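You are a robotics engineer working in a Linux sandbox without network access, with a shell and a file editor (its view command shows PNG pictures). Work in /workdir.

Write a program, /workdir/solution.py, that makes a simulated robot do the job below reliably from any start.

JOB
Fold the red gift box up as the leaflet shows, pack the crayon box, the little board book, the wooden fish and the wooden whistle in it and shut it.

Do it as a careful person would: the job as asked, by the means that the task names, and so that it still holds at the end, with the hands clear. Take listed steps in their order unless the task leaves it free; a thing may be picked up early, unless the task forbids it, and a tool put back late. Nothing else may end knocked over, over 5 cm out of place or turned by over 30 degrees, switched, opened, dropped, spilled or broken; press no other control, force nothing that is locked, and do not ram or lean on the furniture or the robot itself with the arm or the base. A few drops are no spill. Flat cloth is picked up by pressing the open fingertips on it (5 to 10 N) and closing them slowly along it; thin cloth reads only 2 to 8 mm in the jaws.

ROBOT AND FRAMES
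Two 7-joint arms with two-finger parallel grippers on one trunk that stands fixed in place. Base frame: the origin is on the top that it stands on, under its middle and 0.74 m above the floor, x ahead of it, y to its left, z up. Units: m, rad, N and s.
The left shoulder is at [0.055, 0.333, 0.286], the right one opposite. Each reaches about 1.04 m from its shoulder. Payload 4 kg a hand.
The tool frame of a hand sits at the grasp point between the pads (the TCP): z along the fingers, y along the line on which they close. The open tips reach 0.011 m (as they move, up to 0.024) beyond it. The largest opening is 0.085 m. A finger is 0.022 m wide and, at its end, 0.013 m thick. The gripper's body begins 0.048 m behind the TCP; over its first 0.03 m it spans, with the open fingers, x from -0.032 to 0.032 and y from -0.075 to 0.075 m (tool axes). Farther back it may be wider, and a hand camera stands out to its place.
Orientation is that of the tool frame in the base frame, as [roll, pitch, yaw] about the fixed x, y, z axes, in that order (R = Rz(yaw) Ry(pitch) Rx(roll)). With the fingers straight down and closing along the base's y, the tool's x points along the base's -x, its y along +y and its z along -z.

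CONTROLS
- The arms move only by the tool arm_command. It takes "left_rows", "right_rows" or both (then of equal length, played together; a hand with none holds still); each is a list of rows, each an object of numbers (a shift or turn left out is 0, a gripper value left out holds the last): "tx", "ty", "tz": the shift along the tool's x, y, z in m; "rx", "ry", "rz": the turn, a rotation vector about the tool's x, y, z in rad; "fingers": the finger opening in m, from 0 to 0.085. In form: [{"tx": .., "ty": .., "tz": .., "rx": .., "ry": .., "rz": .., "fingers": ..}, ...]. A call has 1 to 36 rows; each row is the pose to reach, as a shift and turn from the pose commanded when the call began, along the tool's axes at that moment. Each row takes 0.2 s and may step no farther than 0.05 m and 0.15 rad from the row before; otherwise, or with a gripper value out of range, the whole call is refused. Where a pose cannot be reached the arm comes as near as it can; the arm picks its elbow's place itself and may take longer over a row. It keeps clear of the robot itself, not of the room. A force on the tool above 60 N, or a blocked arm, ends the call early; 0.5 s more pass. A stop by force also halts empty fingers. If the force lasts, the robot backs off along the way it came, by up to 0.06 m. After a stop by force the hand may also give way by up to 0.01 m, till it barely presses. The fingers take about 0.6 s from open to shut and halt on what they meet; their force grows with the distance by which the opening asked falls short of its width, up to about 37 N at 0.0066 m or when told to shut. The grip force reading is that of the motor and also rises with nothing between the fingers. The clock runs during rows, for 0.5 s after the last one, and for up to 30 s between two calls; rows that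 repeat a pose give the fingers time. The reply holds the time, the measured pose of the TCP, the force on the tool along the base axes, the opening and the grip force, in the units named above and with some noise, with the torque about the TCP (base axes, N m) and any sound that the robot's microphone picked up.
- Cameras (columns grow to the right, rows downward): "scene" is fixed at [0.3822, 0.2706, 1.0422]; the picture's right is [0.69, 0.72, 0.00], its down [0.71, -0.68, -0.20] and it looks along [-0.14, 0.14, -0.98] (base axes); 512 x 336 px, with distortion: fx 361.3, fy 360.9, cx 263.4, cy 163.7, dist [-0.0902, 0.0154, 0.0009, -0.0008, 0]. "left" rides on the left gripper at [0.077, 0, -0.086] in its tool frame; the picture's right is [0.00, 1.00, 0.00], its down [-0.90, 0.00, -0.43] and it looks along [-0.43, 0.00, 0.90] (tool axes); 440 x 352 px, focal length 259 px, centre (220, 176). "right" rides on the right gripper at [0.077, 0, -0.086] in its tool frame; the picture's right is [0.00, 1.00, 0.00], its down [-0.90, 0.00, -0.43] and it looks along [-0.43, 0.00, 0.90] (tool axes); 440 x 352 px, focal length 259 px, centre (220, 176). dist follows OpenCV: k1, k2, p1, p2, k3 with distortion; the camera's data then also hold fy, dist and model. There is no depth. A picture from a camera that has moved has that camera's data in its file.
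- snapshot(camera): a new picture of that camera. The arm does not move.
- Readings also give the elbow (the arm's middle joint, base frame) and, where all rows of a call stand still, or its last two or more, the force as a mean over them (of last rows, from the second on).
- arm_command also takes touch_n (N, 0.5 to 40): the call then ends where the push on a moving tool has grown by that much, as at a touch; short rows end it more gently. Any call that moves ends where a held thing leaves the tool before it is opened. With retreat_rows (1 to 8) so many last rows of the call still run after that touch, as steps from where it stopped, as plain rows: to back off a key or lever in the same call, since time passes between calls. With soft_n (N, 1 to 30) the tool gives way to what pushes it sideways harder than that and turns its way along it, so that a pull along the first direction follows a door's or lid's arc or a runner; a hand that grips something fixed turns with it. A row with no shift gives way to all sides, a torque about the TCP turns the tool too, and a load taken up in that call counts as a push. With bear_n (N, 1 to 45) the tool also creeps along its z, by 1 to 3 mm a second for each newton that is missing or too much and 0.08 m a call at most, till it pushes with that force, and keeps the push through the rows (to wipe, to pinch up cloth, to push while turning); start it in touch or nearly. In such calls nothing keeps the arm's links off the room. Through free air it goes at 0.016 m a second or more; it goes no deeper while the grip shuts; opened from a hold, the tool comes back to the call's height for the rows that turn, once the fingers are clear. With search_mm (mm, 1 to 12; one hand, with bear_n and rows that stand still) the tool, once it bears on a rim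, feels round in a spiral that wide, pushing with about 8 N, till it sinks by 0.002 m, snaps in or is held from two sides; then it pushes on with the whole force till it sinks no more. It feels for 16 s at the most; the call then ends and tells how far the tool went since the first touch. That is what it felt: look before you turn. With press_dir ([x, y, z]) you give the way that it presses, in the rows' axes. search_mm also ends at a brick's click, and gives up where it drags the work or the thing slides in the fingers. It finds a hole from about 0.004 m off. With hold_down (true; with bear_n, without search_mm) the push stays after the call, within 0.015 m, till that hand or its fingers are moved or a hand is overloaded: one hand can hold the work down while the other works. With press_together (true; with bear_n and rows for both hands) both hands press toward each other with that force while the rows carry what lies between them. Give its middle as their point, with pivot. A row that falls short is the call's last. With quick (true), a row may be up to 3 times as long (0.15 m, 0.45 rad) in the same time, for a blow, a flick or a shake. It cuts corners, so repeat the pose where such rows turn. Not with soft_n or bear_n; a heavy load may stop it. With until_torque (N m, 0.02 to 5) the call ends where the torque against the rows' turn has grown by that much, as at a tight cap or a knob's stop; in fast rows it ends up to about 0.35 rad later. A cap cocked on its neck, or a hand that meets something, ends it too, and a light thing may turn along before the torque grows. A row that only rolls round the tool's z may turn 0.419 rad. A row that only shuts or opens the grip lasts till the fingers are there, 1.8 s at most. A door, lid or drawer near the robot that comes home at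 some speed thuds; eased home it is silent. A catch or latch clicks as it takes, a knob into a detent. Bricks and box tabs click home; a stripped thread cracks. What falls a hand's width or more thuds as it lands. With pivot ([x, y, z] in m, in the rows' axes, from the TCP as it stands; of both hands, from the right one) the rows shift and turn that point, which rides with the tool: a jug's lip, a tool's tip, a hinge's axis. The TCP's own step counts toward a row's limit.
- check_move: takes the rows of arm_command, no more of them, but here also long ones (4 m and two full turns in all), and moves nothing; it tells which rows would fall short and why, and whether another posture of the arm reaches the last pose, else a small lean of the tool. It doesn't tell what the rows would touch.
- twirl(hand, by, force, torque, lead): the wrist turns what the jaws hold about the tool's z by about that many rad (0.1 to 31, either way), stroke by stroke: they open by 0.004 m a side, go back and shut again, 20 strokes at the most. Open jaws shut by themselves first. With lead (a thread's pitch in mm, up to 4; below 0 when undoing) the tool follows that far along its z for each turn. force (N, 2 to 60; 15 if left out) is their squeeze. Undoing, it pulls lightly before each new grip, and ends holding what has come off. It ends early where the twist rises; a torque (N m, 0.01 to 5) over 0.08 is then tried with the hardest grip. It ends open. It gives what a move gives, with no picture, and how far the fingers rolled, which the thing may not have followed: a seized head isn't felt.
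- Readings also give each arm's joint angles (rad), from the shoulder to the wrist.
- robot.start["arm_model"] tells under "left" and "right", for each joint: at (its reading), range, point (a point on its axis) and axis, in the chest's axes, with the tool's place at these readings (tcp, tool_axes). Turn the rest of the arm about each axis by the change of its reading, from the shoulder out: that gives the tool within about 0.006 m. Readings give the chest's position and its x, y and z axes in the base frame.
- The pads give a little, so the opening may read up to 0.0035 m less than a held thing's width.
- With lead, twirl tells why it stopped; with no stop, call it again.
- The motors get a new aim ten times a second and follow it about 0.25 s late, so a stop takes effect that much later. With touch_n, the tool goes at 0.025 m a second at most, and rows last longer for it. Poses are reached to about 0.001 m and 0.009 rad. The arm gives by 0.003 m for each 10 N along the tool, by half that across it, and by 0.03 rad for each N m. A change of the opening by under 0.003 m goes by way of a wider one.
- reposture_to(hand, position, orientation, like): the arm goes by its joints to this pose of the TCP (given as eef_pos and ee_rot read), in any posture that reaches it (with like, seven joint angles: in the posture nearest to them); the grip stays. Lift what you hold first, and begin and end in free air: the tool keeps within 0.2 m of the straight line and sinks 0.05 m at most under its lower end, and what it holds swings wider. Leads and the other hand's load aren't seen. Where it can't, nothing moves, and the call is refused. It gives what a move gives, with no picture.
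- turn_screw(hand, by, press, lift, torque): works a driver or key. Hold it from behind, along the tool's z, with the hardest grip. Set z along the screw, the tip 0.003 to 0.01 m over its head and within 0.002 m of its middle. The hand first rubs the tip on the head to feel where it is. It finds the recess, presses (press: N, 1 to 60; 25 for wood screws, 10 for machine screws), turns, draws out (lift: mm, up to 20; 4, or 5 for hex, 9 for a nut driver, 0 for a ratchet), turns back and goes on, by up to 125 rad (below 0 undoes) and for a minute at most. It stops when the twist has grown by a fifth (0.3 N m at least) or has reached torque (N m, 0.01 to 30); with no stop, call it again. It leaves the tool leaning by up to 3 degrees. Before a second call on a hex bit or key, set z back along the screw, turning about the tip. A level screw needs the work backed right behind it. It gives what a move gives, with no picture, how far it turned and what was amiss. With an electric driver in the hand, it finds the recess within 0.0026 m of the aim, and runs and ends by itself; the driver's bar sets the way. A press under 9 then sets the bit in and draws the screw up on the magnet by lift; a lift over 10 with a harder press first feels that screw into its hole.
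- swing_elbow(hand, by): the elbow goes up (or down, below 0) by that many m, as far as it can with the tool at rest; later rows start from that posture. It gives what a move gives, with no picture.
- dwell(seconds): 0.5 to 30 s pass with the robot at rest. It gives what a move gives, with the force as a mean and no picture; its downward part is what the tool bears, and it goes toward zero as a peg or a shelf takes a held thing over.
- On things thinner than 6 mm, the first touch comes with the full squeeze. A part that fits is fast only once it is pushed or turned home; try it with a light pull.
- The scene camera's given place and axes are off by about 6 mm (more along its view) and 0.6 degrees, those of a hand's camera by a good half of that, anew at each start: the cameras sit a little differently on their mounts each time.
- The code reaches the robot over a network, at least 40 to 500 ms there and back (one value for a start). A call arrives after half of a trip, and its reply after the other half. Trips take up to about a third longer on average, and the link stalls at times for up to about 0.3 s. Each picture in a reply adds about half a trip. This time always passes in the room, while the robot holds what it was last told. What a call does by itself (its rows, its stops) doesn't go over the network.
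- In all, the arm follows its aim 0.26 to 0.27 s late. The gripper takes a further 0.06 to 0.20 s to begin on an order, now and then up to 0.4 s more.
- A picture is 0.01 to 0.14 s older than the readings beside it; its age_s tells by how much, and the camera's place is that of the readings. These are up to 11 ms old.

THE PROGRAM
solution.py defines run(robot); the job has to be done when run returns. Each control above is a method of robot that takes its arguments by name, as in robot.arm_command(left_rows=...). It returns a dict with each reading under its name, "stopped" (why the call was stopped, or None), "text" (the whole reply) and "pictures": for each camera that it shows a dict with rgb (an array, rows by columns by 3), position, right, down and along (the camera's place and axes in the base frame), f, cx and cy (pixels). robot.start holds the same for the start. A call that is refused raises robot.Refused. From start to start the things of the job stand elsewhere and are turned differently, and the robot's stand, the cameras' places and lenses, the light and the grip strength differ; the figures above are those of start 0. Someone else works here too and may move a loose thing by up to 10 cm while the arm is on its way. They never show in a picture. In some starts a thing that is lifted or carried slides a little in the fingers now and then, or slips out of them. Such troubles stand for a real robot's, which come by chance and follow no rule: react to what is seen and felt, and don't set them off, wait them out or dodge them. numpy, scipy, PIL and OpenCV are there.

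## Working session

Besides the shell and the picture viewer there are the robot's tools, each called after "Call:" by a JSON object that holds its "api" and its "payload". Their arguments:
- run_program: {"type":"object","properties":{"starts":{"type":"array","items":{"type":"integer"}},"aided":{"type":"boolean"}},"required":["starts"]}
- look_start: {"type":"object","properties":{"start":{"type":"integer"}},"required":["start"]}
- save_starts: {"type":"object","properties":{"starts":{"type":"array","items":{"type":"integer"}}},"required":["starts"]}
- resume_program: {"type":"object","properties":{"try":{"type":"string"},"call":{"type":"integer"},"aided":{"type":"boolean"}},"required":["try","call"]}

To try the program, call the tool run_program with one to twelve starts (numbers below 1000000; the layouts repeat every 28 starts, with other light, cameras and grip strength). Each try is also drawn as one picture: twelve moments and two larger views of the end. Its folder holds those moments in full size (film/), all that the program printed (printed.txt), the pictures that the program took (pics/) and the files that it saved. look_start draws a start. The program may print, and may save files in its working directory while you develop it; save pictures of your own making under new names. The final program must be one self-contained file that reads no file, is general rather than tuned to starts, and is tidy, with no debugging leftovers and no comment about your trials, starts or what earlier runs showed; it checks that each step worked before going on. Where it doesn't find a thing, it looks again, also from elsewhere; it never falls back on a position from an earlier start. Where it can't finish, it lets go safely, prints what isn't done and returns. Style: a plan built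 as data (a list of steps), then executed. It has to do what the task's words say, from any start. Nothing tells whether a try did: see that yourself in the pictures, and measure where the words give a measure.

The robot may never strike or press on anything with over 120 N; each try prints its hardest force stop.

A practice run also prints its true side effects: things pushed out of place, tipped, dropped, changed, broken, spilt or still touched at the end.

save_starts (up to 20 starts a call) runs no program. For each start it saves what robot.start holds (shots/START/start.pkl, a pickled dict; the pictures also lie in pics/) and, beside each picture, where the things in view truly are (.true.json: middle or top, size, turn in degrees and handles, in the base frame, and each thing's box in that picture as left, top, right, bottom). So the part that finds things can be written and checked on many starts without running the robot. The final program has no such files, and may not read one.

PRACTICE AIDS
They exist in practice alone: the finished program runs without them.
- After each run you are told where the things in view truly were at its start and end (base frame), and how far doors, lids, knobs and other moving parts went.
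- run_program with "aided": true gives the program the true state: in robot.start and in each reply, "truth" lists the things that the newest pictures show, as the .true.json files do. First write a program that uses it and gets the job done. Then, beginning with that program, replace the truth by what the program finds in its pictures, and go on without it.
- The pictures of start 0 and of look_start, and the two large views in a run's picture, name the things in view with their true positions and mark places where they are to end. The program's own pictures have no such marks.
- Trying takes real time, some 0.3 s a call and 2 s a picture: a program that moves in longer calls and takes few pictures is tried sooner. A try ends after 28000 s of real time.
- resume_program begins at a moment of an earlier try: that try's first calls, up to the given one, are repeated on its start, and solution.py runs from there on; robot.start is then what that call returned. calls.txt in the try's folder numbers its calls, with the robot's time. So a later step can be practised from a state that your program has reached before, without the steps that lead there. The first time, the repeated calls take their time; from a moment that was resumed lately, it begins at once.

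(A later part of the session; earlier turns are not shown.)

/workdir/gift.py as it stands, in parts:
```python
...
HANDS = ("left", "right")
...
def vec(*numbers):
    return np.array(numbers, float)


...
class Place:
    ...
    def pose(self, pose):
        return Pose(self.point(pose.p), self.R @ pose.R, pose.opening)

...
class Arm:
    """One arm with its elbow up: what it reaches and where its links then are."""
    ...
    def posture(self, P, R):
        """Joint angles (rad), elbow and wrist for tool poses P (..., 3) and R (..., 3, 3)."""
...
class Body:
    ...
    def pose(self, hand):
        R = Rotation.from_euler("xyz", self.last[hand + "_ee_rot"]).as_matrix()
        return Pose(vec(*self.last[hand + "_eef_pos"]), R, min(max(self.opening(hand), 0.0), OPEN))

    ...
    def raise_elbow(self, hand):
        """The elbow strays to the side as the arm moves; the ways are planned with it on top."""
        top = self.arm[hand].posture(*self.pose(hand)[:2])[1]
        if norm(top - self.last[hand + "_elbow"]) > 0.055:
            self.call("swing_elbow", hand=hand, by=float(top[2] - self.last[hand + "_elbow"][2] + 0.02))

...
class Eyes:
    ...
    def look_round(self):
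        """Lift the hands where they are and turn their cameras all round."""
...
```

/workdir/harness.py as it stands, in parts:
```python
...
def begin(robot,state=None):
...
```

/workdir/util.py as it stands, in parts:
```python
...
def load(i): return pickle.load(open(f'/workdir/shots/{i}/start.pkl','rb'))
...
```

View /workdir/runs/066_start73/film.png

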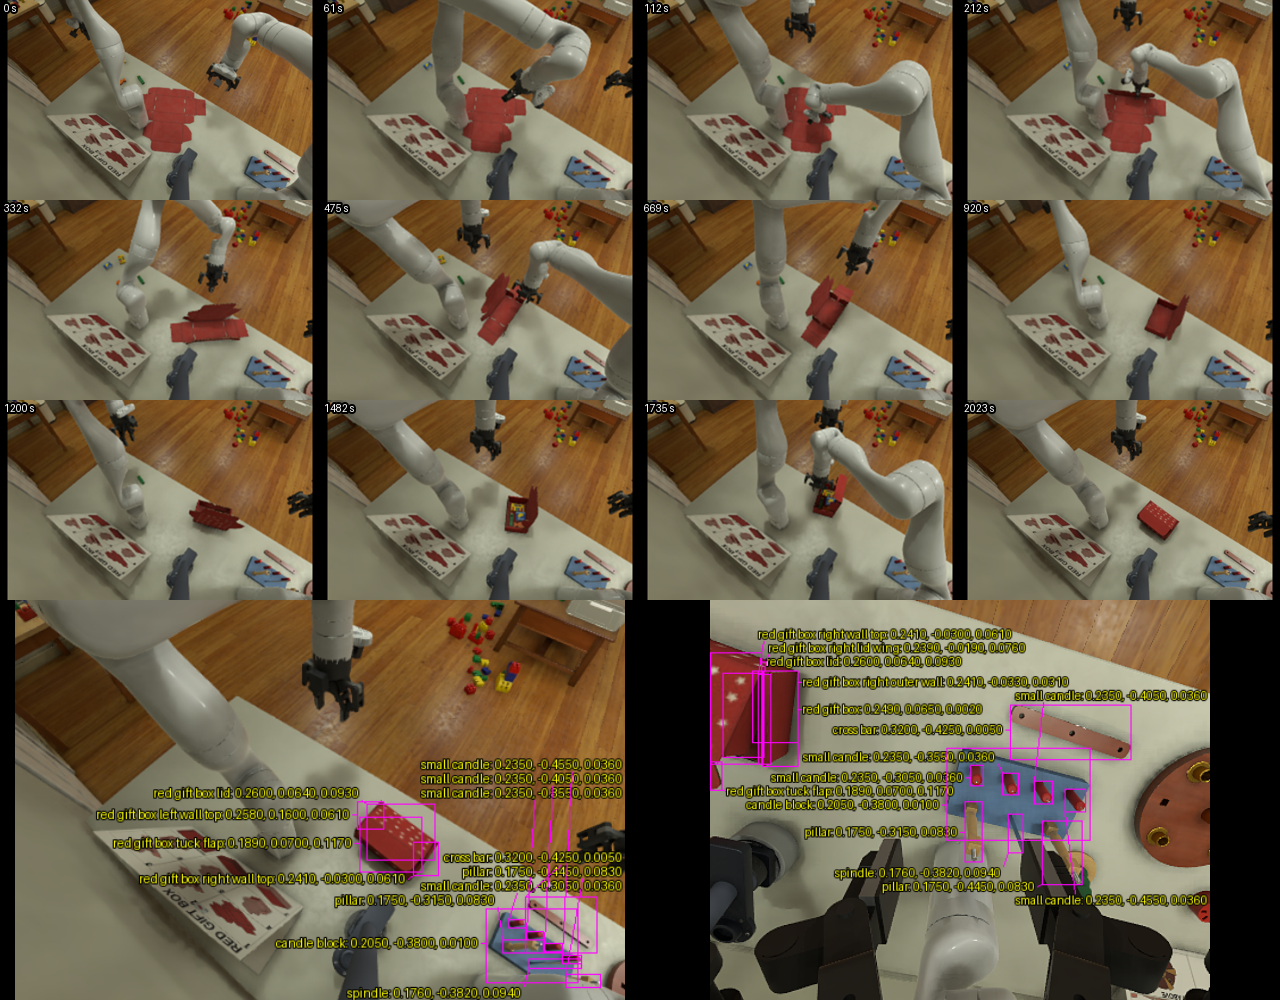

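Call:
{"api": "run_program", "payload": {"starts": [81,87,73,78,62], "aided": true}}

```text
start 81: the program ran to its end; ended at 354 s after 172 calls; force stops 0; side effects: none; picture: runs/067_start81/film.png
truly, at the start (base frame, m): red gift box middle [0.257, -0.177, 0.002], turned 74.0 degrees; crayon box middle [0.049, 0.139, 0.009], turned 146.0 degrees; red gift box inside top [0.253, -0.176, 0.003], turned 74.0 degrees; little board book middle [0.229, 0.32, 0.009], turned -158.0 degrees; wooden fish middle [0.233, 0.184, 0.009], turned 62.0 degrees; wooden whistle middle [0.319, 0.193, 0.009], turned 38.0 degrees; red gift box right front ear middle [0.374, -0.085, 0.002], turned to -0.0 degrees (shut 90.0, open 0.0); red gift box right outer wall middle [0.293, -0.054, 0.002], turned to -0.0 degrees (shut 90.0, open 0.0); red gift box right wall top middle [0.302, -0.022, 0.002], turned to 0.0 degrees (shut 90.0, open 0.0); red gift box right inner wall middle [0.311, 0.009, 0.002], turned to 0.0 degrees (shut 90.0, open 0.0); red gift box front wall middle [0.342, -0.201, 0.002], turned to 0.0 degrees (shut 90.0, open 0.0); red gift box right back ear middle [0.207, -0.036, 0.002], turned to 0.0 degrees (shut 90.0, open 0.0); red gift box back wall middle [0.172, -0.152, 0.002], turned to -0.0 degrees (shut 90.0, open 0.0); red gift box right lid wing middle [0.118, -0.023, 0.002], turned to 0.0 degrees (shut 90.0, open 0.0); red gift box left front ear middle [0.307, -0.317, 0.002], turned to -0.0 degrees (shut 90.0, open 0.0); red gift box left outer wall middle [0.222, -0.3, 0.002], turned to -0.0 degrees (shut 90.0, open 0.0)
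truly, at the end (base frame, m): red gift box middle [0.257, -0.177, 0.002], turned 74.0 degrees; crayon box middle [0.049, 0.139, 0.009], turned 146.0 degrees; red gift box inside top [0.253, -0.176, 0.003], turned 74.0 degrees; little board book middle [0.229, 0.32, 0.009], turned -158.0 degrees; wooden fish middle [0.233, 0.184, 0.009], turned 62.0 degrees; wooden whistle middle [0.319, 0.193, 0.009], turned 38.0 degrees; red gift box left front ear middle [0.307, -0.317, 0.002], turned to -0.0 degrees (shut 90.0, open 0.0); red gift box front wall middle [0.342, -0.201, 0.002], turned to 0.0 degrees (shut 90.0, open 0.0); red gift box left outer wall middle [0.222, -0.3, 0.002], turned to -0.0 degrees (shut 90.0, open 0.0); red gift box right inner wall middle [0.311, 0.009, 0.002], turned to 0.0 degrees (shut 90.0, open 0.0); red gift box right front ear middle [0.374, -0.085, 0.002], turned to -0.0 degrees (shut 90.0, open 0.0); red gift box left wall top middle [0.213, -0.331, 0.002], turned to 0.0 degrees (shut 90.0, open 0.0); red gift box left inner wall middle [0.204, -0.362, 0.002], turned to 0.0 degrees (shut 90.0, open 0.0); red gift box right wall top middle [0.302, -0.022, 0.002], turned to 0.0 degrees (shut 90.0, open 0.0)
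truly, parts that move: red gift box right front ear turns from 90 (shut) to 0 (open) degrees: -0 at the start, -0 to -0 on the way, -0 at the end; red gift box right outer wall turns from 90 (shut) to 0 (open) degrees: -0 at the start, -0 to -0 on the way, -0 at the end; red gift box right wall top turns from 90 (shut) to 0 (open) degrees: 0 at the start, 0 to 0 on the way, 0 at the end; red gift box right inner wall turns from 90 (shut) to 0 (open) degrees: 0 at the start, 0 to 0 on the way, 0 at the end; red gift box front wall turns from 90 (shut) to 0 (open) degrees: 0 at the start, 0 to 0 on the way, 0 at the end; red gift box right back ear turns from 90 (shut) to 0 (open) degrees: 0 at the start, 0 to 0 on the way, 0 at the end; red gift box back wall turns from 90 (shut) to 0 (open) degrees: -0 at the start, -0 to -0 on the way, -0 at the end; red gift box right lid wing turns from 90 (shut) to 0 (open) degrees: 0 at the start, 0 to 0 on the way, 0 at the end
Could not find the things: no hand can look there
Could not find the things: no hand can look there
Could not find the things: no hand can look there
Could not find the things: no hand can look there
FAILED at 0 find the things

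start 87: the program ran to its end; ended at 2229 s after 665 calls; force stops 0; side effects: none; picture: runs/067_start87/film.png
truly, at the start (base frame, m): red gift box middle [0.259, 0.295, 0.002], turned 60.0 degrees; crayon box middle [0.247, 0.666, 0.009], turned -87.0 degrees; red gift box inside top [0.255, 0.297, 0.003], turned 60.0 degrees; little board book middle [0.055, 0.612, 0.009], turned -155.0 degrees; wooden fish middle [0.189, 0.773, 0.009], turned 151.0 degrees; wooden whistle middle [0.058, 0.704, 0.009], turned -148.0 degrees; red gift box left front ear middle [0.274, 0.147, 0.002], turned to -0.0 degrees (shut 90.0, open 0.0); red gift box front wall middle [0.335, 0.251, 0.002], turned to 0.0 degrees (shut 90.0, open 0.0); red gift box left wall top middle [0.178, 0.156, 0.002], turned to 0.0 degrees (shut 90.0, open 0.0); red gift box left outer wall middle [0.195, 0.184, 0.002], turned to -0.0 degrees (shut 90.0, open 0.0); red gift box left inner wall middle [0.162, 0.128, 0.002], turned to 0.0 degrees (shut 90.0, open 0.0); red gift box right lid wing middle [0.16, 0.477, 0.002], turned to 0.0 degrees (shut 90.0, open 0.0); red gift box right front ear middle [0.395, 0.357, 0.002], turned to -0.0 degrees (shut 90.0, open 0.0); red gift box left back ear middle [0.123, 0.234, 0.002], turned to 0.0 degrees (shut 90.0, open 0.0); red gift box tuck flap middle [0.034, 0.424, 0.002], turned to -0.0 degrees (shut 90.0, open 0.0); red gift box back wall middle [0.182, 0.339, 0.002], turned to -0.0 degrees (shut 90.0, open 0.0)
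truly, at the end (base frame, m): red gift box right wall top middle [0.291, 0.02, 0.061], turned to 82.6 degrees (shut 90.0, open 0.0); red gift box left wall top middle [0.267, 0.209, 0.061], turned to 81.1 degrees (shut 90.0, open 0.0); red gift box right lid wing middle [0.289, 0.029, 0.037], turned to 94.2 degrees (shut 90.0, open 0.0); red gift box right inner wall middle [0.29, 0.023, 0.032], turned to 96.6 degrees (shut 90.0, open 0.0); red gift box right outer wall middle [0.291, 0.016, 0.031], turned to 89.6 degrees (shut 90.0, open 0.0); red gift box lid middle [0.279, 0.114, 0.059], turned to 90.1 degrees (shut 90.0, open 0.0); red gift box left lid wing middle [0.268, 0.199, 0.037], turned to 94.4 degrees (shut 90.0, open 0.0); red gift box left inner wall middle [0.267, 0.205, 0.033], turned to 98.1 degrees (shut 90.0, open 0.0); red gift box left outer wall middle [0.266, 0.212, 0.031], turned to 89.6 degrees (shut 90.0, open 0.0); red gift box back wall middle [0.337, 0.121, 0.031], turned to 91.3 degrees (shut 90.0, open 0.0); red gift box front wall middle [0.22, 0.107, 0.031], turned to 89.1 degrees (shut 90.0, open 0.0); small candle middle [0.235, -0.355, 0.036], turned 90.0 degrees
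truly, parts that move: red gift box left front ear turns from 90 (shut) to 0 (open) degrees: -0 at the start, -8.2 to 151.1 on the way, 89.5 at the end; red gift box front wall turns from 90 (shut) to 0 (open) degrees: 0 at the start, 0 to 143.5 on the way, 89.1 at the end; red gift box left wall top turns from 90 (shut) to 0 (open) degrees: 0 at the start, 0 to 96.4 on the way, 81.1 at the end; red gift box left outer wall turns from 90 (shut) to 0 (open) degrees: -0 at the start, -0 to 90.4 on the way, 89.6 at the end; red gift box left inner wall turns from 90 (shut) to 0 (open) degrees: 0 at the start, 0 to 109.7 on the way, 98.1 at the end; red gift box right lid wing turns from 90 (shut) to 0 (open) degrees: 0 at the start, 0 to 158.9 on the way, 94.2 at the end; red gift box right front ear turns from 90 (shut) to 0 (open) degrees: -0 at the start, -20.2 to 154.3 on the way, 89.5 at the end; red gift box left back ear turns from 90 (shut) to 0 (open) degrees: 0 at the start, -27.8 to 150 on the way, 89.5 at the end
Could not roll the right wall over its ears and lock it: the card did not lock

start 73: the program ran to its end; ended at 1860 s after 613 calls; force stops 0; side effects: none; picture: runs/067_start73/film.png
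truly, at the start (base frame, m): red gift box middle [0.25, 0.256, 0.002], turned 121.0 degrees; crayon box middle [0.337, 0.764, 0.009], turned -121.0 degrees; red gift box inside top [0.246, 0.254, 0.003], turned 121.0 degrees; little board book middle [0.231, 0.801, 0.009], turned 173.0 degrees; wooden fish middle [0.186, 0.618, 0.009], turned 161.0 degrees; wooden whistle middle [0.281, 0.525, 0.009], turned 70.0 degrees; red gift box left inner wall middle [0.349, 0.09, 0.002], turned to 0.0 degrees (shut 90.0, open 0.0); red gift box left wall top middle [0.332, 0.118, 0.002], turned to 0.0 degrees (shut 90.0, open 0.0); red gift box left outer wall middle [0.315, 0.146, 0.002], turned to -0.0 degrees (shut 90.0, open 0.0); red gift box left front ear middle [0.387, 0.196, 0.002], turned to -0.0 degrees (shut 90.0, open 0.0); red gift box left back ear middle [0.237, 0.107, 0.002], turned to 0.0 degrees (shut 90.0, open 0.0); red gift box left lid wing middle [0.154, 0.072, 0.002], turned to 0.0 degrees (shut 90.0, open 0.0); red gift box front wall middle [0.325, 0.301, 0.002], turned to 0.0 degrees (shut 90.0, open 0.0); red gift box back wall middle [0.173, 0.21, 0.002], turned to -0.0 degrees (shut 90.0, open 0.0); red gift box lid middle [0.099, 0.166, 0.002], turned to -0.0 degrees (shut 90.0, open 0.0); red gift box tuck flap middle [0.027, 0.123, 0.002], turned to -0.0 degrees (shut 90.0, open 0.0)
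truly, at the end (base frame, m): red gift box right wall top middle [0.286, -0.044, 0.061], turned to 81.2 degrees (shut 90.0, open 0.0); red gift box left wall top middle [0.268, 0.146, 0.061], turned to 81.3 degrees (shut 90.0, open 0.0); red gift box right lid wing middle [0.285, -0.035, 0.037], turned to 91.5 degrees (shut 90.0, open 0.0); red gift box right inner wall middle [0.286, -0.04, 0.033], turned to 98.1 degrees (shut 90.0, open 0.0); red gift box right outer wall middle [0.287, -0.047, 0.031], turned to 89.6 degrees (shut 90.0, open 0.0); red gift box lid middle [0.278, 0.051, 0.059], turned to 90.4 degrees (shut 90.0, open 0.0); red gift box left lid wing middle [0.269, 0.136, 0.037], turned to 93.0 degrees (shut 90.0, open 0.0); red gift box left inner wall middle [0.269, 0.142, 0.033], turned to 97.9 degrees (shut 90.0, open 0.0); red gift box left outer wall middle [0.268, 0.149, 0.031], turned to 89.6 degrees (shut 90.0, open 0.0); red gift box front wall middle [0.218, 0.045, 0.031], turned to 89.1 degrees (shut 90.0, open 0.0); red gift box back wall middle [0.335, 0.057, 0.031], turned to 91.3 degrees (shut 90.0, open 0.0); pillar middle [0.175, -0.315, 0.083], turned 90.0 degrees; small candle middle [0.235, -0.305, 0.036], turned 90.0 degrees; spindle middle [0.176, -0.382, 0.094], turned 90.0 degrees; small candle middle [0.235, -0.355, 0.036], turned 90.0 degrees; small candle middle [0.235, -0.405, 0.036], turned 90.0 degrees
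truly, parts that move: red gift box left inner wall turns from 90 (shut) to 0 (open) degrees: 0 at the start, 0 to 107.3 on the way, 97.9 at the end; red gift box left wall top turns from 90 (shut) to 0 (open) degrees: 0 at the start, 0 to 93.5 on the way, 81.3 at the end; red gift box left outer wall turns from 90 (shut) to 0 (open) degrees: -0 at the start, -0 to 90.4 on the way, 89.6 at the end; red gift box left front ear turns from 90 (shut) to 0 (open) degrees: -0 at the start, -24.9 to 154 on the way, 89.5 at the end; red gift box left back ear turns from 90 (shut) to 0 (open) degrees: 0 at the start, -27.8 to 147.6 on the way, 89.5 at the end; red gift box left lid wing turns from 90 (shut) to 0 (open) degrees: 0 at the start, 0 to 157.5 on the way, 93 at the end; red gift box front wall turns from 90 (shut) to 0 (open) degrees: 0 at the start, 0 to 145.2 on the way, 89.1 at the end; red gift box back wall turns from 90 (shut) to 0 (open) degrees: -0 at the start, -0 to 147.8 on the way, 91.3 at the end

start 78: the program ran to its end; ended at 2058 s after 690 calls; force stops 0; side effects: none; picture: runs/067_start78/film.png
truly, at the start (base frame, m): red gift box middle [0.183, -0.099, 0.002], turned 59.0 degrees; crayon box middle [0.279, 0.279, 0.009], turned -106.0 degrees; red gift box inside top [0.179, -0.097, 0.003], turned 59.0 degrees; little board book middle [0.151, 0.196, 0.009], turned 5.0 degrees; wooden fish middle [0.031, 0.213, 0.009], turned -70.0 degrees; wooden whistle middle [0.197, 0.326, 0.009], turned -78.0 degrees; red gift box right inner wall middle [0.281, 0.068, 0.002], turned to 0.0 degrees (shut 90.0, open 0.0); red gift box right wall top middle [0.265, 0.04, 0.002], turned to 0.0 degrees (shut 90.0, open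 0.0); red gift box right front ear middle [0.319, -0.039, 0.002], turned to -0.0 degrees (shut 90.0, open 0.0); red gift box right outer wall middle [0.248, 0.011, 0.002], turned to -0.0 degrees (shut 90.0, open 0.0); red gift box right back ear middle [0.169, 0.05, 0.002], turned to 0.0 degrees (shut 90.0, open 0.0); red gift box front wall middle [0.259, -0.144, 0.002], turned to 0.0 degrees (shut 90.0, open 0.0); red gift box right lid wing middle [0.086, 0.085, 0.002], turned to 0.0 degrees (shut 90.0, open 0.0); red gift box back wall middle [0.106, -0.054, 0.002], turned to -0.0 degrees (shut 90.0, open 0.0); red gift box lid middle [0.032, -0.01, 0.002], turned to -0.0 degrees (shut 90.0, open 0.0); red gift box left front ear middle [0.196, -0.247, 0.002], turned to -0.0 degrees (shut 90.0, open 0.0)
truly, at the end (base frame, m): red gift box left wall top middle [0.239, 0.134, 0.061], turned to 81.6 degrees (shut 90.0, open 0.0); red gift box lid middle [0.247, 0.039, 0.059], turned to 90.7 degrees (shut 90.0, open 0.0); red gift box left lid wing middle [0.239, 0.126, 0.037], turned to 91.2 degrees (shut 90.0, open 0.0); red gift box left inner wall middle [0.239, 0.131, 0.033], turned to 97.7 degrees (shut 90.0, open 0.0); red gift box left outer wall middle [0.239, 0.138, 0.031], turned to 89.6 degrees (shut 90.0, open 0.0); red gift box back wall middle [0.305, 0.044, 0.031], turned to 91.3 degrees (shut 90.0, open 0.0); red gift box front wall middle [0.187, 0.035, 0.031], turned to 89.0 degrees (shut 90.0, open 0.0); red gift box right wall top middle [0.254, -0.055, 0.061], turned to 80.6 degrees (shut 90.0, open 0.0); red gift box right lid wing middle [0.253, -0.046, 0.037], turned to 93.6 degrees (shut 90.0, open 0.0); red gift box right inner wall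 middle [0.254, -0.052, 0.033], turned to 98.6 degrees (shut 90.0, open 0.0); red gift box right outer wall middle [0.254, -0.059, 0.031], turned to 89.6 degrees (shut 90.0, open 0.0)
truly, parts that move: red gift box right inner wall turns from 90 (shut) to 0 (open) degrees: 0 at the start, 0 to 107.4 on the way, 98.6 at the end; red gift box right wall top turns from 90 (shut) to 0 (open) degrees: 0 at the start, -0.6 to 93 on the way, 80.6 at the end; red gift box right front ear turns from 90 (shut) to 0 (open) degrees: -0 at the start, -10.8 to 153.6 on the way, 89.5 at the end; red gift box right outer wall turns from 90 (shut) to 0 (open) degrees: -0 at the start, -0.4 to 90.4 on the way, 89.6 at the end; red gift box right back ear turns from 90 (shut) to 0 (open) degrees: 0 at the start, -27.8 to 146.2 on the way, 89.5 at the end; red gift box front wall turns from 90 (shut) to 0 (open) degrees: 0 at the start, 0 to 140 on the way, 89 at the end; red gift box right lid wing turns from 90 (shut) to 0 (open) degrees: 0 at the start, 0 to 158 on the way, 93.6 at the end; red gift box back wall turns from 90 (shut) to 0 (open) degrees: -0 at the start, -0 to 147.9 on the way, 91.3 at the end

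start 62: the program ran to its end; ended at 1955 s after 691 calls; force stops 0; side effects: none; picture: runs/067_start62/film.png
truly, at the start (base frame, m): red gift box middle [0.205, -0.218, 0.002], turned 78.0 degrees; crayon box middle [0.389, -0.652, 0.009], turned -117.0 degrees; red gift box inside top [0.201, -0.217, 0.003], turned 78.0 degrees; little board book middle [0.393, -0.259, 0.009], turned -123.0 degrees; wooden fish middle [0.509, -0.441, 0.009], turned -134.0 degrees; wooden whistle middle [0.378, -0.405, 0.009], turned -130.0 degrees; gift box leaflet middle [0.422, -0.011, 0.133], turned -51.0 degrees; red gift box left front ear middle [0.266, -0.354, 0.002], turned to -0.0 degrees (shut 90.0, open 0.0); red gift box right front ear middle [0.314, -0.117, 0.002], turned to -0.0 degrees (shut 90.0, open 0.0); red gift box right inner wall middle [0.243, -0.029, 0.002], turned to 0.0 degrees (shut 90.0, open 0.0); red gift box right wall top middle [0.237, -0.06, 0.002], turned to 0.0 degrees (shut 90.0, open 0.0); red gift box right outer wall middle [0.23, -0.093, 0.002], turned to -0.0 degrees (shut 90.0, open 0.0); red gift box left inner wall middle [0.166, -0.407, 0.002], turned to 0.0 degrees (shut 90.0, open 0.0); red gift box left wall top middle [0.173, -0.376, 0.002], turned to 0.0 degrees (shut 90.0, open 0.0); red gift box left outer wall middle [0.179, -0.343, 0.002], turned to -0.0 degrees (shut 90.0, open 0.0); red gift box front wall middle [0.291, -0.236, 0.002], turned to 0.0 degrees (shut 90.0, open 0.0)
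truly, at the end (base frame, m): red gift box middle [0.534, -0.45, 0.002], turned 56.0 degrees; crayon box middle [0.501, -0.489, 0.012], turned -34.0 degrees; little board book middle [0.517, -0.43, 0.012], turned -34.0 degrees; wooden fish middle [0.552, -0.391, 0.012], turned 147.0 degrees; wooden whistle middle [0.573, -0.443, 0.012], turned -124.0 degrees; red gift box back wall middle [0.486, -0.417, 0.031], turned to 91.3 degrees (shut 90.0, open 0.0); red gift box lid middle [0.534, -0.45, 0.058], turned to 90.7 degrees (shut 90.0, open 0.0); red gift box left lid wing middle [0.486, -0.521, 0.037], turned to 92.4 degrees (shut 90.0, open 0.0); red gift box right lid wing middle [0.582, -0.38, 0.037], turned to 96.4 degrees (shut 90.0, open 0.0); red gift box left wall top middle [0.481, -0.528, 0.061], turned to 80.7 degrees (shut 90.0, open 0.0); red gift box right wall top middle [0.588, -0.371, 0.061], turned to 80.3 degrees (shut 90.0, open 0.0); red gift box left inner wall middle [0.483, -0.525, 0.033], turned to 98.5 degrees (shut 90.0, open 0.0); red gift box right inner wall middle [0.585, -0.374, 0.033], turned to 98.9 degrees (shut 90.0, open 0.0); red gift box left outer wall middle [0.479, -0.531, 0.031], turned to 89.6 degrees (shut 90.0, open 0.0); red gift box right outer wall middle [0.589, -0.368, 0.031], turned to 89.6 degrees (shut 90.0, open 0.0); red gift box left front ear middle [0.508, -0.547, 0.03], turned to 89.5 degrees (shut 90.0, open 0.0)
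truly, parts that move: red gift box left front ear turns from 90 (shut) to 0 (open) degrees: -0 at the start, -24.8 to 150.7 on the way, 89.5 at the end; red gift box right front ear turns from 90 (shut) to 0 (open) degrees: -0 at the start, -24.8 to 154 on the way, 89.5 at the end; red gift box right inner wall turns from 90 (shut) to 0 (open) degrees: 0 at the start, 0 to 109 on the way, 98.9 at the end; red gift box right wall top turns from 90 (shut) to 0 (open) degrees: 0 at the start, -0.6 to 93.7 on the way, 80.3 at the end; red gift box right outer wall turns from 90 (shut) to 0 (open) degrees: -0 at the start, -1 to 90.4 on the way, 89.6 at the end; red gift box left inner wall turns from 90 (shut) to 0 (open) degrees: 0 at the start, -0.1 to 109.6 on the way, 98.5 at the end; red gift box left wall top turns from 90 (shut) to 0 (open) degrees: 0 at the start, -0.1 to 91.2 on the way, 80.7 at the end; red gift box left outer wall turns from 90 (shut) to 0 (open) degrees: -0 at the start, -0 to 90.4 on the way, 89.6 at the end
Could not raise the back wall: no free way for the left hand
```

```bash
cd /workdir; ./sm 5; echo; grep -v spot_toy runs/067_start81/log.txt | cut -c1-220 | head -30
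```

```text
== 067_start62 0@36 1@89 2@216 3@257 4@296 5@348 6@396 7@417 8@466 9@505 10@527 11@574 12@615 13@660 14@691 |  116 t 1954 cpu 310
   [161] PRINT Could not raise the back wall: no free way for the left hand
== 067_start73 0@37 1@62 2@101 3@148 4@196 5@249 6@301 7@341 8@365 9@403 10@439 11@483 12@534 13@580 14@613 |  101 t 1860 cpu 316
== 067_start78 0@40 1@99 2@140 3@184 4@228 5@287 6@345 7@399 8@426 9@477 10@513 11@561 12@606 13@653 14@690 |  106 t 2058 cpu 319
== 067_start81 0@172FAIL |  40 t 354 cpu 139
   [24] SHORT left hand out of reach, approached as far as the arm can: row 12 (row 12: joint 1 at its end (1 is at the shoulder); short by 0.032 m and 0.105 rad)
   [26] SHORT left hand out of reach, approached as far as the arm can: row 1 (row 1: joint 1 at its end (1 is at the shoulder); short by 0.034 m and 0.105 rad)
   [29] SHORT left hand out of reach, approached as far as the arm can: row 1 (row 1: joint 1 at its end (1 is at the shoulder); short by 0.032 m and 0.122 rad)
   [31] SHORT left hand out of reach, approached as far as the arm can: row 1 (row 1: joint 1 at its end (1 is at the shoulder); short by 0.033 m and 0.122 rad)
   [33] SHORT left hand out of reach, approached as far as the arm can: row 2 (row 2: joint 1 at its end (1 is at the shoulder); short by 0.008 m and 0.122 rad)
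   [34] SHORT left hand out of reach, approached as far as the arm can: row 1 (row 1: joint 1 at its end (1 is at the shoulder); short by 0.008 m and 0.087 rad)
   [36] SHORT left hand out of reach, approached as far as the arm can: row 1 (row 1: joint 1 at its end (1 is at the shoulder); short by 0.008 m and 0.087 rad)
   [38] SHORT left hand out of reach, approached as far as the arm can: row 1 (row 1: joint 1 at its end (1 is at the shoulder); short by 0.029 m and 0.122 rad)
   [40] SHORT left hand out of reach, approached as far as the arm can: row 1 (row 1: joint 1 at its end (1 is at the shoulder); short by 0.031 m and 0.122 rad)
   [40] PRINT Could not find the things: no hand can look there
   [41] SHORT left hand out of reach, approached as far as the arm can: row 1 (row 1: joint 1 at its end (1 is at the shoulder); short by 0.01 m and 0.0 rad)
   [45] SHORT left hand out of reach, approached as far as the arm can: row 6 (row 6: joint 1 at its end (1 is at the shoulder); short by 0.0 m and 0.105 rad)
   [47] SHORT left hand out of reach, approached as far as the arm can: row 1 (row 1: joint 1 at its end (1 is at the shoulder); short by 0.002 m and 0.122 rad)
   [49] SHORT left hand out of reach, approached as far as the arm can: row 1 (row 1: joint 1 at its end (1 is at the shoulder); short by 0.001 m and 0.122 rad)
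   [51] SHORT left hand out of reach, approached as far as the arm can: row 9 (row 9: joint 1, 7 at its end (1 is at the shoulder); short by 0.002 m and 0.14 rad)
   [64] SHORT left hand out of reach, approached as far as the arm can: row 5 (row 5: joint 1 at its end (1 is at the shoulder); short by 0.004 m and 0.052 rad)
   [66] SHORT left hand out of reach, approached as far as the arm can: row 1 (row 1: joint 1 at its end (1 is at the shoulder); short by 0.005 m and 0.07 rad)
   [68] SHORT left hand out of reach, approached as far as the arm can: row 1 (row 1: joint 1 at its end (1 is at the shoulder); short by 0.007 m and 0.07 rad)
   [70] SHORT left hand out of reach, approached as far as the arm can: row 1 (row 1: joint 1 at its end (1 is at the shoulder); short by 0.013 m and 0.122 rad)
   [74] SHORT left hand out of reach, approached as far as the arm can: row 1 (row 1: joint 1 at its end (1 is at the shoulder); short by 0.004 m and 0.07 rad)
   [75] SHORT left hand out of reach, approached as far as the arm can: row 1 (row 1: joint 1 at its end (1 is at the shoulder); short by 0.008 m and 0.122 rad)
   [77] SHORT left hand out of reach, approached as far as the arm can: row 1 (row 1: joint 1 at its end (1 is at the shoulder); short by 0.008 m and 0.122 rad)
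   [79] SHORT left hand out of reach, approached as far as the arm can: row 1 (row 1: joint 1 at its end (1 is at the shoulder); short by 0.008 m and 0.07 rad)
   [81] SHORT left hand out of reach, approached as far as the arm can: row 1 (row 1: joint 1 at its end (1 is at the shoulder); short by 0.013 m and 0.122 rad)
   [81] PRINT Could not find the things: no hand can look there
   [109] SHORT left hand out of reach, approached as far as the arm can: row 30 (row 30: joint 1 at its end (1 is at the shoulder); short by 0.012 m and 0.087 rad)
   [110] SHORT left hand out of reach, approached as far as the arm can: row 1 (row 1: joint 1 at its end (1 is at the shoulder); short by 0.013 m and 0.122 rad)
   [112] SHORT left hand out of reach, approached as far as the arm can: row 1 (row 1: joint 1 at its end (1 is at the shoulder); short by 0.013 m and 0.105 rad)
   [114] SHORT left hand out of reach, approached as far as the arm can: row 1 (row 1: joint 1 at its end (1 is at the shoulder); short by 0.029 m and 0.105 rad)
   [116] SHORT left hand out of reach, approached as far as the arm can: row 1 (row 1: joint 1 at its end (1 is at the shoulder); short by 0.044 m and 0.122 rad)
   [118] SHORT left hand out of reach, approached as far as the arm can: row 1 (row 1: joint 1 at its end (1 is at the shoulder); short by 0.006 m and 0.105 rad)
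   [120] SHORT left hand out of reach, approached as far as the arm can: row 1 (row 1: joint 1 at its end (1 is at the shoulder); short by 0.005 m and 0.07 rad)
   [122] SHORT left hand out of reach, approached as far as the arm can: row 1 (row 1: joint 1 at its end (1 is at the shoulder); short by 0.028 m and 0.122 rad)
   [124] SHORT left hand out of reach, approached as far as the arm can: row 1 (row 1: joint 1 at its end (1 is at the shoulder); short by 0.03 m and 0.105 rad)
   [124] PRINT Could not find the things: no hand can look there
   [153] SHORT left hand out of reach, approached as far as the arm can: row 29 (row 29: joint 1 at its end (1 is at the shoulder); short by 0.006 m and 0.052 rad)
   [154] SHORT left hand out of reach, approached as far as the arm can: row 1 (row 1: joint 1 at its end (1 is at the shoulder); short by 0.01 m and 0.105 rad)
   [156] SHORT left hand out of reach, approached as far as the arm can: row 1 (row 1: joint 1 at its end (1 is at the shoulder); short by 0.01 m and 0.087 rad)
   [158] SHORT left hand out of reach, approached as far as the arm can: row 1 (row 1: joint 1 at its end (1 is at the shoulder); short by 0.03 m and 0.105 rad)
   [160] SHORT left hand out of reach, approached as far as the arm can: row 1 (row 1: joint 1 at its end (1 is at the shoulder); short by 0.033 m and 0.105 rad)
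   [162] SHORT left hand out of reach, approached as far as the arm can: row 1 (row 1: joint 1 at its end (1 is at the shoulder); short by 0.007 m and 0.087 rad)
   [164] SHORT left hand out of reach, approached as far as the arm can: row 1 (row 1: joint 1 at its end (1 is at the shoulder); short by 0.007 m and 0.105 rad)
   [166] SHORT left hand out of reach, approached as far as the arm can: row 1 (row 1: joint 1 at its end (1 is at the shoulder); short by 0.03 m and 0.105 rad)
   [168] SHORT left hand out of reach, approached as far as the arm can: row 1 (row 1: joint 1 at its end (1 is at the shoulder); short by 0.028 m and 0.105 rad)
   [168] PRINT Could not find the things: no hand can look there
== 067_start87 0@37 1@132 2@168 3@208 4@247 5@306 6@361 7@402 8@428 9@467 10@493 11@537 12@580 13@624 14@665 |  110 t 2228 cpu 384
   [302] PRINT Could not roll the right wall over its ears and lock it: the card did not lock

[0] STEP 0 find the things
[22]       fit q=0.71 mis=9006 
[22]       fit q=0.99 mis=2387 
[24]    SHORT left hand out of reach, approached as far as the arm can: row 12 (row 12: joint 1 at its end (1 is at the shoulder); short by 0.032 m and 0.105 rad)
[26]    SHORT left hand out of reach, approached as far as the arm can: row 1 (row 1: joint 1 at its end (1 is at the shoulder); short by 0.034 m and 0.105 rad)
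[26]    TRAVELFAIL left [ 0.349 -0.085  0.299] j0 -43 from [ 0.385 -0.026  0.306] other [ 0.381 -0.329  0.341] the left hand did not get to its place
[29]    SHORT left hand out of reach, approached as far as the arm can: row 1 (row 1: joint 1 at its end (1 is at the shoulder); short by 0.032 m and 0.122 rad)
[31]    SHORT left hand out of reach, approached as far as the arm can: row 1 (row 1: joint 1 at its end (1 is at the shoulder); short by 0.033 m and 0.122 rad)
[31]    TRAVELFAIL left [ 0.32  -0.141  0.32 ] j0 -56 from [ 0.385 -0.026  0.306] other [ 0.479 -0.332  0.338] the left hand did not get to its place
[33]    SHORT left hand out of reach, approached as far as the arm can: row 2 (row 2: joint 1 at its end (1 is at the shoulder); short by 0.008 m and 0.122 rad)
[34]    SHORT left hand out of reach, approached as far as the arm can: row 1 (row 1: joint 1 at its end (1 is at the shoulder); short by 0.008 m and 0.087 rad)
[36]    SHORT left hand out of reach, approached as far as the arm can: row 1 (row 1: joint 1 at its end (1 is at the shoulder); short by 0.008 m and 0.087 rad)
[36]    TRAVELFAIL left [ 0.277 -0.166  0.329] j0 -60 from [ 0.384 -0.03   0.309] other [ 0.479 -0.332  0.338] the left hand did not get to its place
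[38]    SHORT left hand out of reach, approached as far as the arm can: row 1 (row 1: joint 1 at its end (1 is at the shoulder); short by 0.029 m and 0.122 rad)
[40]    SHORT left hand out of reach, approached as far as the arm can: row 1 (row 1: joint 1 at its end (1 is at the shoulder); short by 0.031 m and 0.122 rad)
[40]    TRAVELFAIL left [ 0.32  -0.141  0.321] j0 -58 from [ 0.384 -0.032  0.31 ] other [ 0.479 -0.332  0.338] the left hand did not get to its place
[40] PRINT Could not find the things: no hand can look there
[41]    SHORT left hand out of reach, approached as far as the arm can: row 1 (row 1: joint 1 at its end (1 is at the shoulder); short by 0.01 m and 0.0 rad)
[45]    SHORT left hand out of reach, approached as far as the arm can: row 6 (row 6: joint 1 at its end (1 is at the shoulder); short by 0.0 m and 0.105 rad)
[47]    SHORT left hand out of reach, approached as far as the arm can: row 1 (row 1: joint 1 at its end (1 is at the shoulder); short by 0.002 m and 0.122 rad)
[49]    SHORT left hand out of reach, approached as far as the arm can: row 1 (row 1: joint 1 at its end (1 is at the shoulder); short by 0.001 m and 0.122 rad)
[51]    SHORT left hand out of reach, approached as far as the arm can: row 9 (row 9: joint 1, 7 at its end (1 is at the shoulder); short by 0.002 m and 0.14 rad)
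[62]       fit q=1.00 mis=6776 
[62]       fit q=1.00 mis=6765 
[64]    SHORT left hand out of reach, approached as far as the arm can: row 5 (row 5: joint 1 at its end (1 is at the shoulder); short by 0.004 m and 0.052 rad)
[66]    SHORT left hand out of reach, approached as far as the arm can: row 1 (row 1: joint 1 at its end (1 is at the shoulder); short by 0.005 m and 0.07 rad)
[66]    TRAVELFAIL left [ 0.349 -0.085  0.299] j0 -43 from [ 0.371 -0.052  0.318] other [ 0.479 -0.333  0.34 ] the left hand did not get to its place
[68]    SHORT left hand out of reach, approached as far as the arm can: row 1 (row 1: joint 1 at its end (1 is at the shoulder); short by 0.007 m and 0.07 rad)
[70]    SHORT left hand out of reach, approached as far as the arm can: row 1 (row 1: joint 1 at its end (1 is at the shoulder); short by 0.013 m and 0.122 rad)
[70]    TRAVELFAIL left [ 0.32  -0.141  0.32 ] j0 -56 from [ 0.371 -0.053  0.319] other [ 0.479 -0.333  0.34 ] the left hand did not get to its place
```

```bash
cd /workdir; ls shots | tr '\n' ' '; python - <<'E'
import pickle,numpy as np,os
np.set_printoptions(precision=2,suppress=True,linewidth=200)
for k in sorted(map(int,os.listdir('shots'))):
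    s=pickle.load(open(f'shots/{k}/start.pkl','rb'))
    print(k,np.array(s['left_joint angles']),np.array(s['right_joint angles']),np.array(s['left_eef_pos']),np.array(s['right_eef_pos']))
print(s['arm_model']['left']['range'],s['arm_model']['left']['at'],s['arm_model']['left']['axis'])
E
```

```text
0 1 10 11 12 13 14 15 16 17 18 19 2 20 21 22 23 24 25 26 27 3 4 5 6 7 8 9 0 [-1.06  0.43  0.3   1.47 -0.13  1.25 -1.76] [ 0.85  0.67  0.08  0.97 -0.05  1.5   2.35] [0.21 0.78 0.26] [0.45 0.09 0.29]
1 [-0.31  0.58 -0.8   1.48  0.43  1.25  2.6 ] [-0.04  0.36 -0.7   1.54  0.23  1.33  2.46] [0.53 0.25 0.24] [ 0.44 -0.14  0.3 ]
2 [-0.45  0.27  0.31  1.44 -0.08  1.45 -2.39] [ 0.82  0.42 -0.04  1.4   0.02  1.32  2.28] [0.39 0.59 0.34] [0.38 0.03 0.28]
3 [-1.48  0.44  0.13  1.52 -0.06  1.18 -1.52] [ 0.85  0.48 -0.02  1.46  0.01  1.2   2.26] [0.06 0.8  0.24] [0.37 0.04 0.23]
4 [-0.21  0.47  0.56  1.39 -0.25  1.36 -2.36] [ 0.88  0.43  0.01  1.22 -0.01  1.5   2.28] [0.47 0.59 0.28] [0.37 0.04 0.34]
5 [-1.01  0.41  0.38  1.37 -0.15  1.39 -1.75] [ 0.91  0.47  0.03  1.31 -0.01  1.37  2.26] [0.21 0.78 0.3 ] [0.37 0.06 0.29]
6 [ 0.81  0.65  0.01  0.82 -0.    1.67  2.34] [-0.57  0.46  0.19  1.47 -0.09  1.22 -2.37] [ 0.45 -0.08  0.34] [ 0.43 -0.64  0.24]
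7 [-0.08  0.29 -0.61  1.66  0.17  1.25  2.58] [-0.09  0.39 -0.72  1.68  0.28  1.18  2.44] [0.42 0.18 0.28] [ 0.43 -0.16  0.25]
8 [-0.85  0.1   0.46  1.72 -0.05  1.33 -1.82] [ 0.88  0.39  0.07  1.3  -0.03  1.45  2.32] [0.17 0.66 0.32] [0.38 0.02 0.33]
9 [-0.27  0.46  0.46  1.41 -0.21  1.32 -2.4 ] [ 0.95  0.48  0.06  1.12 -0.03  1.54  2.25] [0.47 0.59 0.27] [0.37 0.07 0.34]
10 [-1.41  0.43  0.23  1.49 -0.1   1.24 -1.49] [ 0.84  0.38  0.03  1.38 -0.01  1.38  2.33] [0.06 0.8  0.25] [0.38 0.01 0.31]
11 [-0.12  0.22  0.56  1.56 -0.12  1.39 -2.45] [ 0.85  0.47 -0.02  1.45  0.01  1.23  2.27] [0.4  0.54 0.33] [0.37 0.04 0.25]
12 [-0.82  0.45  0.7   1.37 -0.29  1.43 -1.63] [ 0.89  0.41  0.06  1.29 -0.02  1.45  2.31] [0.21 0.78 0.31] [0.37 0.03 0.32]
13 [-1.47  0.1   0.11  1.74 -0.01  1.31 -1.56] [ 0.84  0.39  0.01  1.26 -0.    1.49  2.31] [0.06 0.68 0.31] [0.38 0.02 0.34]
14 [ 0.1   0.32  0.7   1.73 -0.22  1.18 -2.48] [ 0.84  0.44 -0.01  1.44  0.    1.26  2.29] [0.43 0.49 0.25] [0.38 0.03 0.26]
15 [-0.96  0.1   0.34  1.7  -0.03  1.35 -1.84] [ 0.88  0.42  0.03  1.29 -0.01  1.43  2.29] [0.17 0.66 0.33] [0.37 0.04 0.32]
16 [-1.06  0.42  0.3   1.41 -0.12  1.33 -1.78] [ 0.92  0.42  0.09  1.24 -0.04  1.49  2.31] [0.21 0.78 0.29] [0.37 0.04 0.33]
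17 [-1.22  0.43  0.53  1.36 -0.21  1.4  -1.4 ] [ 0.78  0.43 -0.05  1.55  0.02  1.17  2.31] [0.07 0.81 0.3 ] [0.38 0.01 0.24]
18 [-0.14  0.13  0.38  1.69 -0.05  1.33 -2.61] [ 0.89  0.41  0.06  1.37 -0.02  1.36  2.31] [0.38 0.49 0.32] [0.38 0.03 0.3 ]
19 [ 0.02  0.14  0.56  1.63 -0.07  1.39 -2.59] [ 0.8   0.43 -0.03  1.55  0.02  1.16  2.31] [0.39 0.49 0.34] [0.38 0.01 0.23]
20 [-0.69  0.49 -1.22  1.58  0.46  1.4   2.58] [ 0.2   0.44 -0.53  1.47  0.22  1.29  2.4 ] [0.46 0.29 0.3 ] [ 0.45 -0.09  0.27]
21 [-1.39  0.45  0.26  1.52 -0.12  1.19 -1.47] [ 0.79  0.41 -0.04  1.47  0.02  1.27  2.3 ] [0.06 0.8  0.24] [0.38 0.01 0.27]
22 [-0.12  0.07  0.42  1.68 -0.03  1.4  -2.6 ] [ 0.91  0.47  0.    1.16 -0.    1.51  2.23] [0.36 0.49 0.34] [0.37 0.07 0.33]
23 [-0.26  0.48  0.46  1.45 -0.22  1.26 -2.4 ] [ 0.83  0.45 -0.02  1.47  0.01  1.22  2.28] [0.47 0.58 0.25] [0.38 0.03 0.25]
24 [ 0.63  0.58  1.21  1.66 -0.56  1.3  -2.46] [ 0.22  0.46 -0.48  1.56  0.23  1.17  2.4 ] [0.49 0.39 0.24] [ 0.45 -0.09  0.23]
25 [-0.74  0.58 -1.31  1.67  0.57  1.35  2.47] [ 0.53  0.26 -0.24  1.51  0.06  1.38  2.37] [0.46 0.29 0.26] [ 0.37 -0.06  0.32]
26 [-0.1   0.34 -0.67  1.72  0.23  1.16  2.52] [-0.49  0.46 -0.96  1.61  0.39  1.27  2.61] [0.42 0.18 0.25] [ 0.47 -0.27  0.26]
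27 [-0.78  0.51 -1.32  1.59  0.49  1.44  2.56] [ 0.72  0.32 -0.07  1.48  0.02  1.35  2.36] [0.45 0.3  0.31] [ 0.38 -0.03  0.31]
[[-3.05433, 3.05433], [-2.19911, 2.19911], [-3.05433, 3.05433], [0.03491, 2.53073], [-3.05433, 3.05433], [-2.04204, 2.04204], [-3.05433, 3.05433]] [-0.78313, 0.50632, -1.32331, 1.58581, 0.49445, 1.43693, 2.56354] [[0.0, 0.0, -1.0], [-0.7055, 0.7087, 0.0], [0.3437, 0.3421, 0.8746], [0.4281, 0.7718, -0.4702], [0.8306, -0.541, -0.1318], [0.5458, 0.8379, 0.0003], [0.0016, -0.0006, -1.0]]
```

View /workdir/runs/067_start81/film.png

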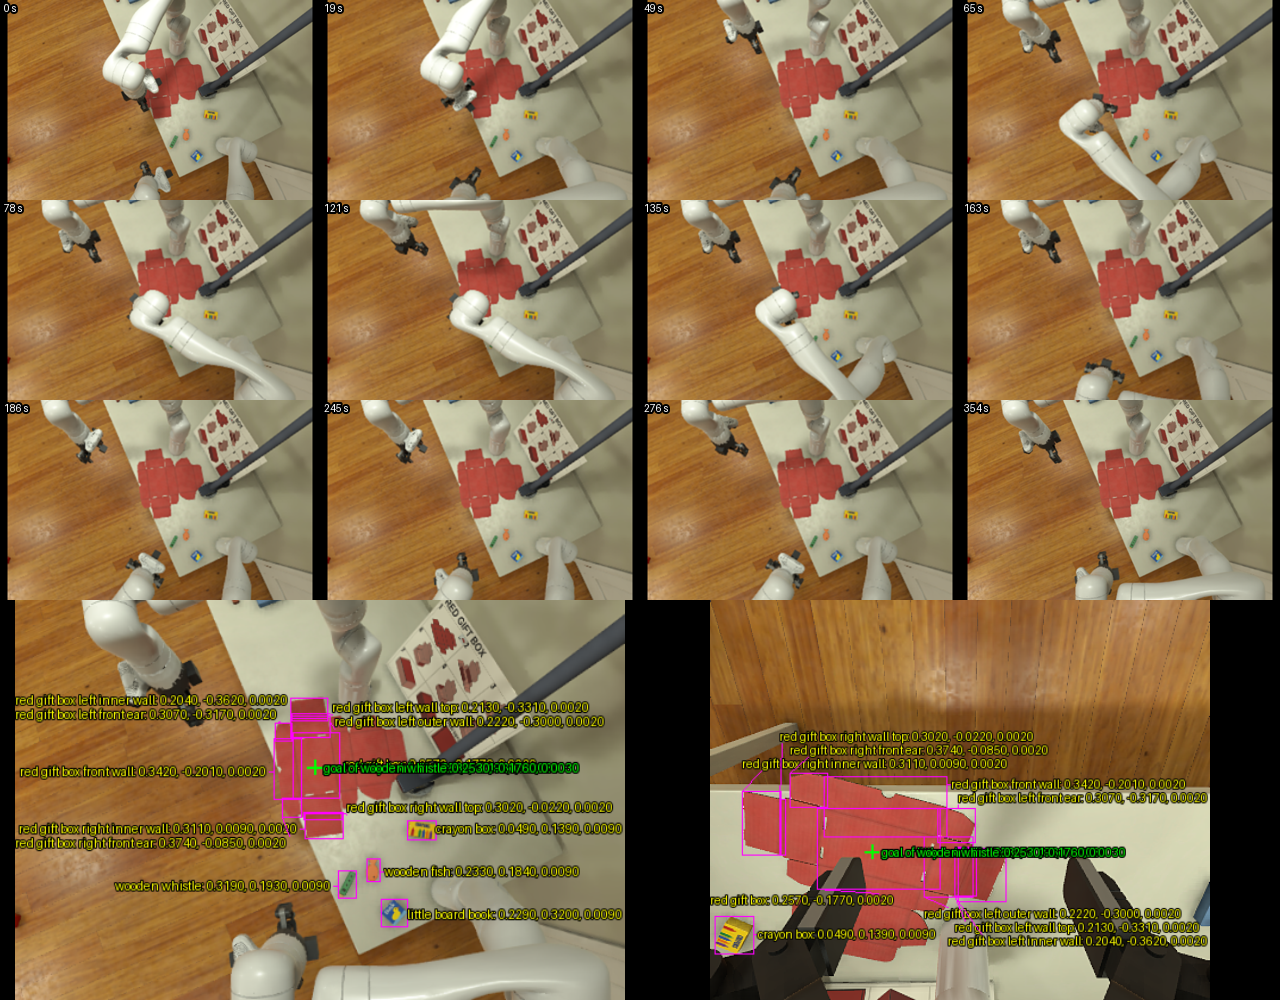

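```bash
cd /workdir; python - <<'E'
import pickle,numpy as np
from gift import *
np.set_printoptions(precision=2,suppress=True,linewidth=200)
for k,h in ((6,'left'),(7,'right'),(3,'right'),(13,'left')):
    s=pickle.load(open(f'shots/{k}/start.pkl','rb')); a=Arm(s,h)
    R=Rotation.from_euler('xyz',s[h+'_ee_rot']).as_matrix()
    print(a.posture(vec(*s[h+'_eef_pos']),R)[0],np.array(s[h+'_joint angles']))
E
cat > solution.py <<'E'
import sys; sys.path.insert(0,'/workdir')
from harness import *
def run(robot):
    job,spy=begin(robot); b=job.body
    cl=b.call
    def call(name,**k):
        r=cl(name,**k)
        if name!='snapshot': print(name[:7],np.round(b.last['left_joint angles'],2),np.round(b.last['right_joint angles'],2),np.round(b.pose('left').p,2))
        return r
    b.call=call
    job.eyes.photograph=lambda h: None
    job.eyes.look_round()
    for h in HANDS:
        b.raise_elbow(h)
        J=b.arm[h].posture(*b.pose(h)[:2])[0]*(-1,1,1,1,1,1,1); print(h,J)
        if abs(b.last[h+'_joint angles'][2])>1.5:
            r=b.call('reposture_to',hand=h,position=list(b.last[h+'_eef_pos']),orientation=list(b.last[h+'_ee_rot']),like=J.tolist()); print(r['text'][:600])
E
```

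```text
[-0.8   0.65  0.    0.83 -0.    1.67 -2.34] [ 0.81  0.65  0.01  0.82 -0.    1.67  2.34]
[ 0.44  0.3   0.    1.69 -0.    1.15  2.7 ] [-0.09  0.39 -0.72  1.68  0.28  1.18  2.44]
[0.87 0.48 0.   1.46 0.   1.2  2.27] [ 0.85  0.48 -0.02  1.46  0.01  1.2   2.26]
[1.56 0.1  0.   1.73 0.   1.31 1.58] [-1.47  0.1   0.11  1.74 -0.01  1.31 -1.56]
```

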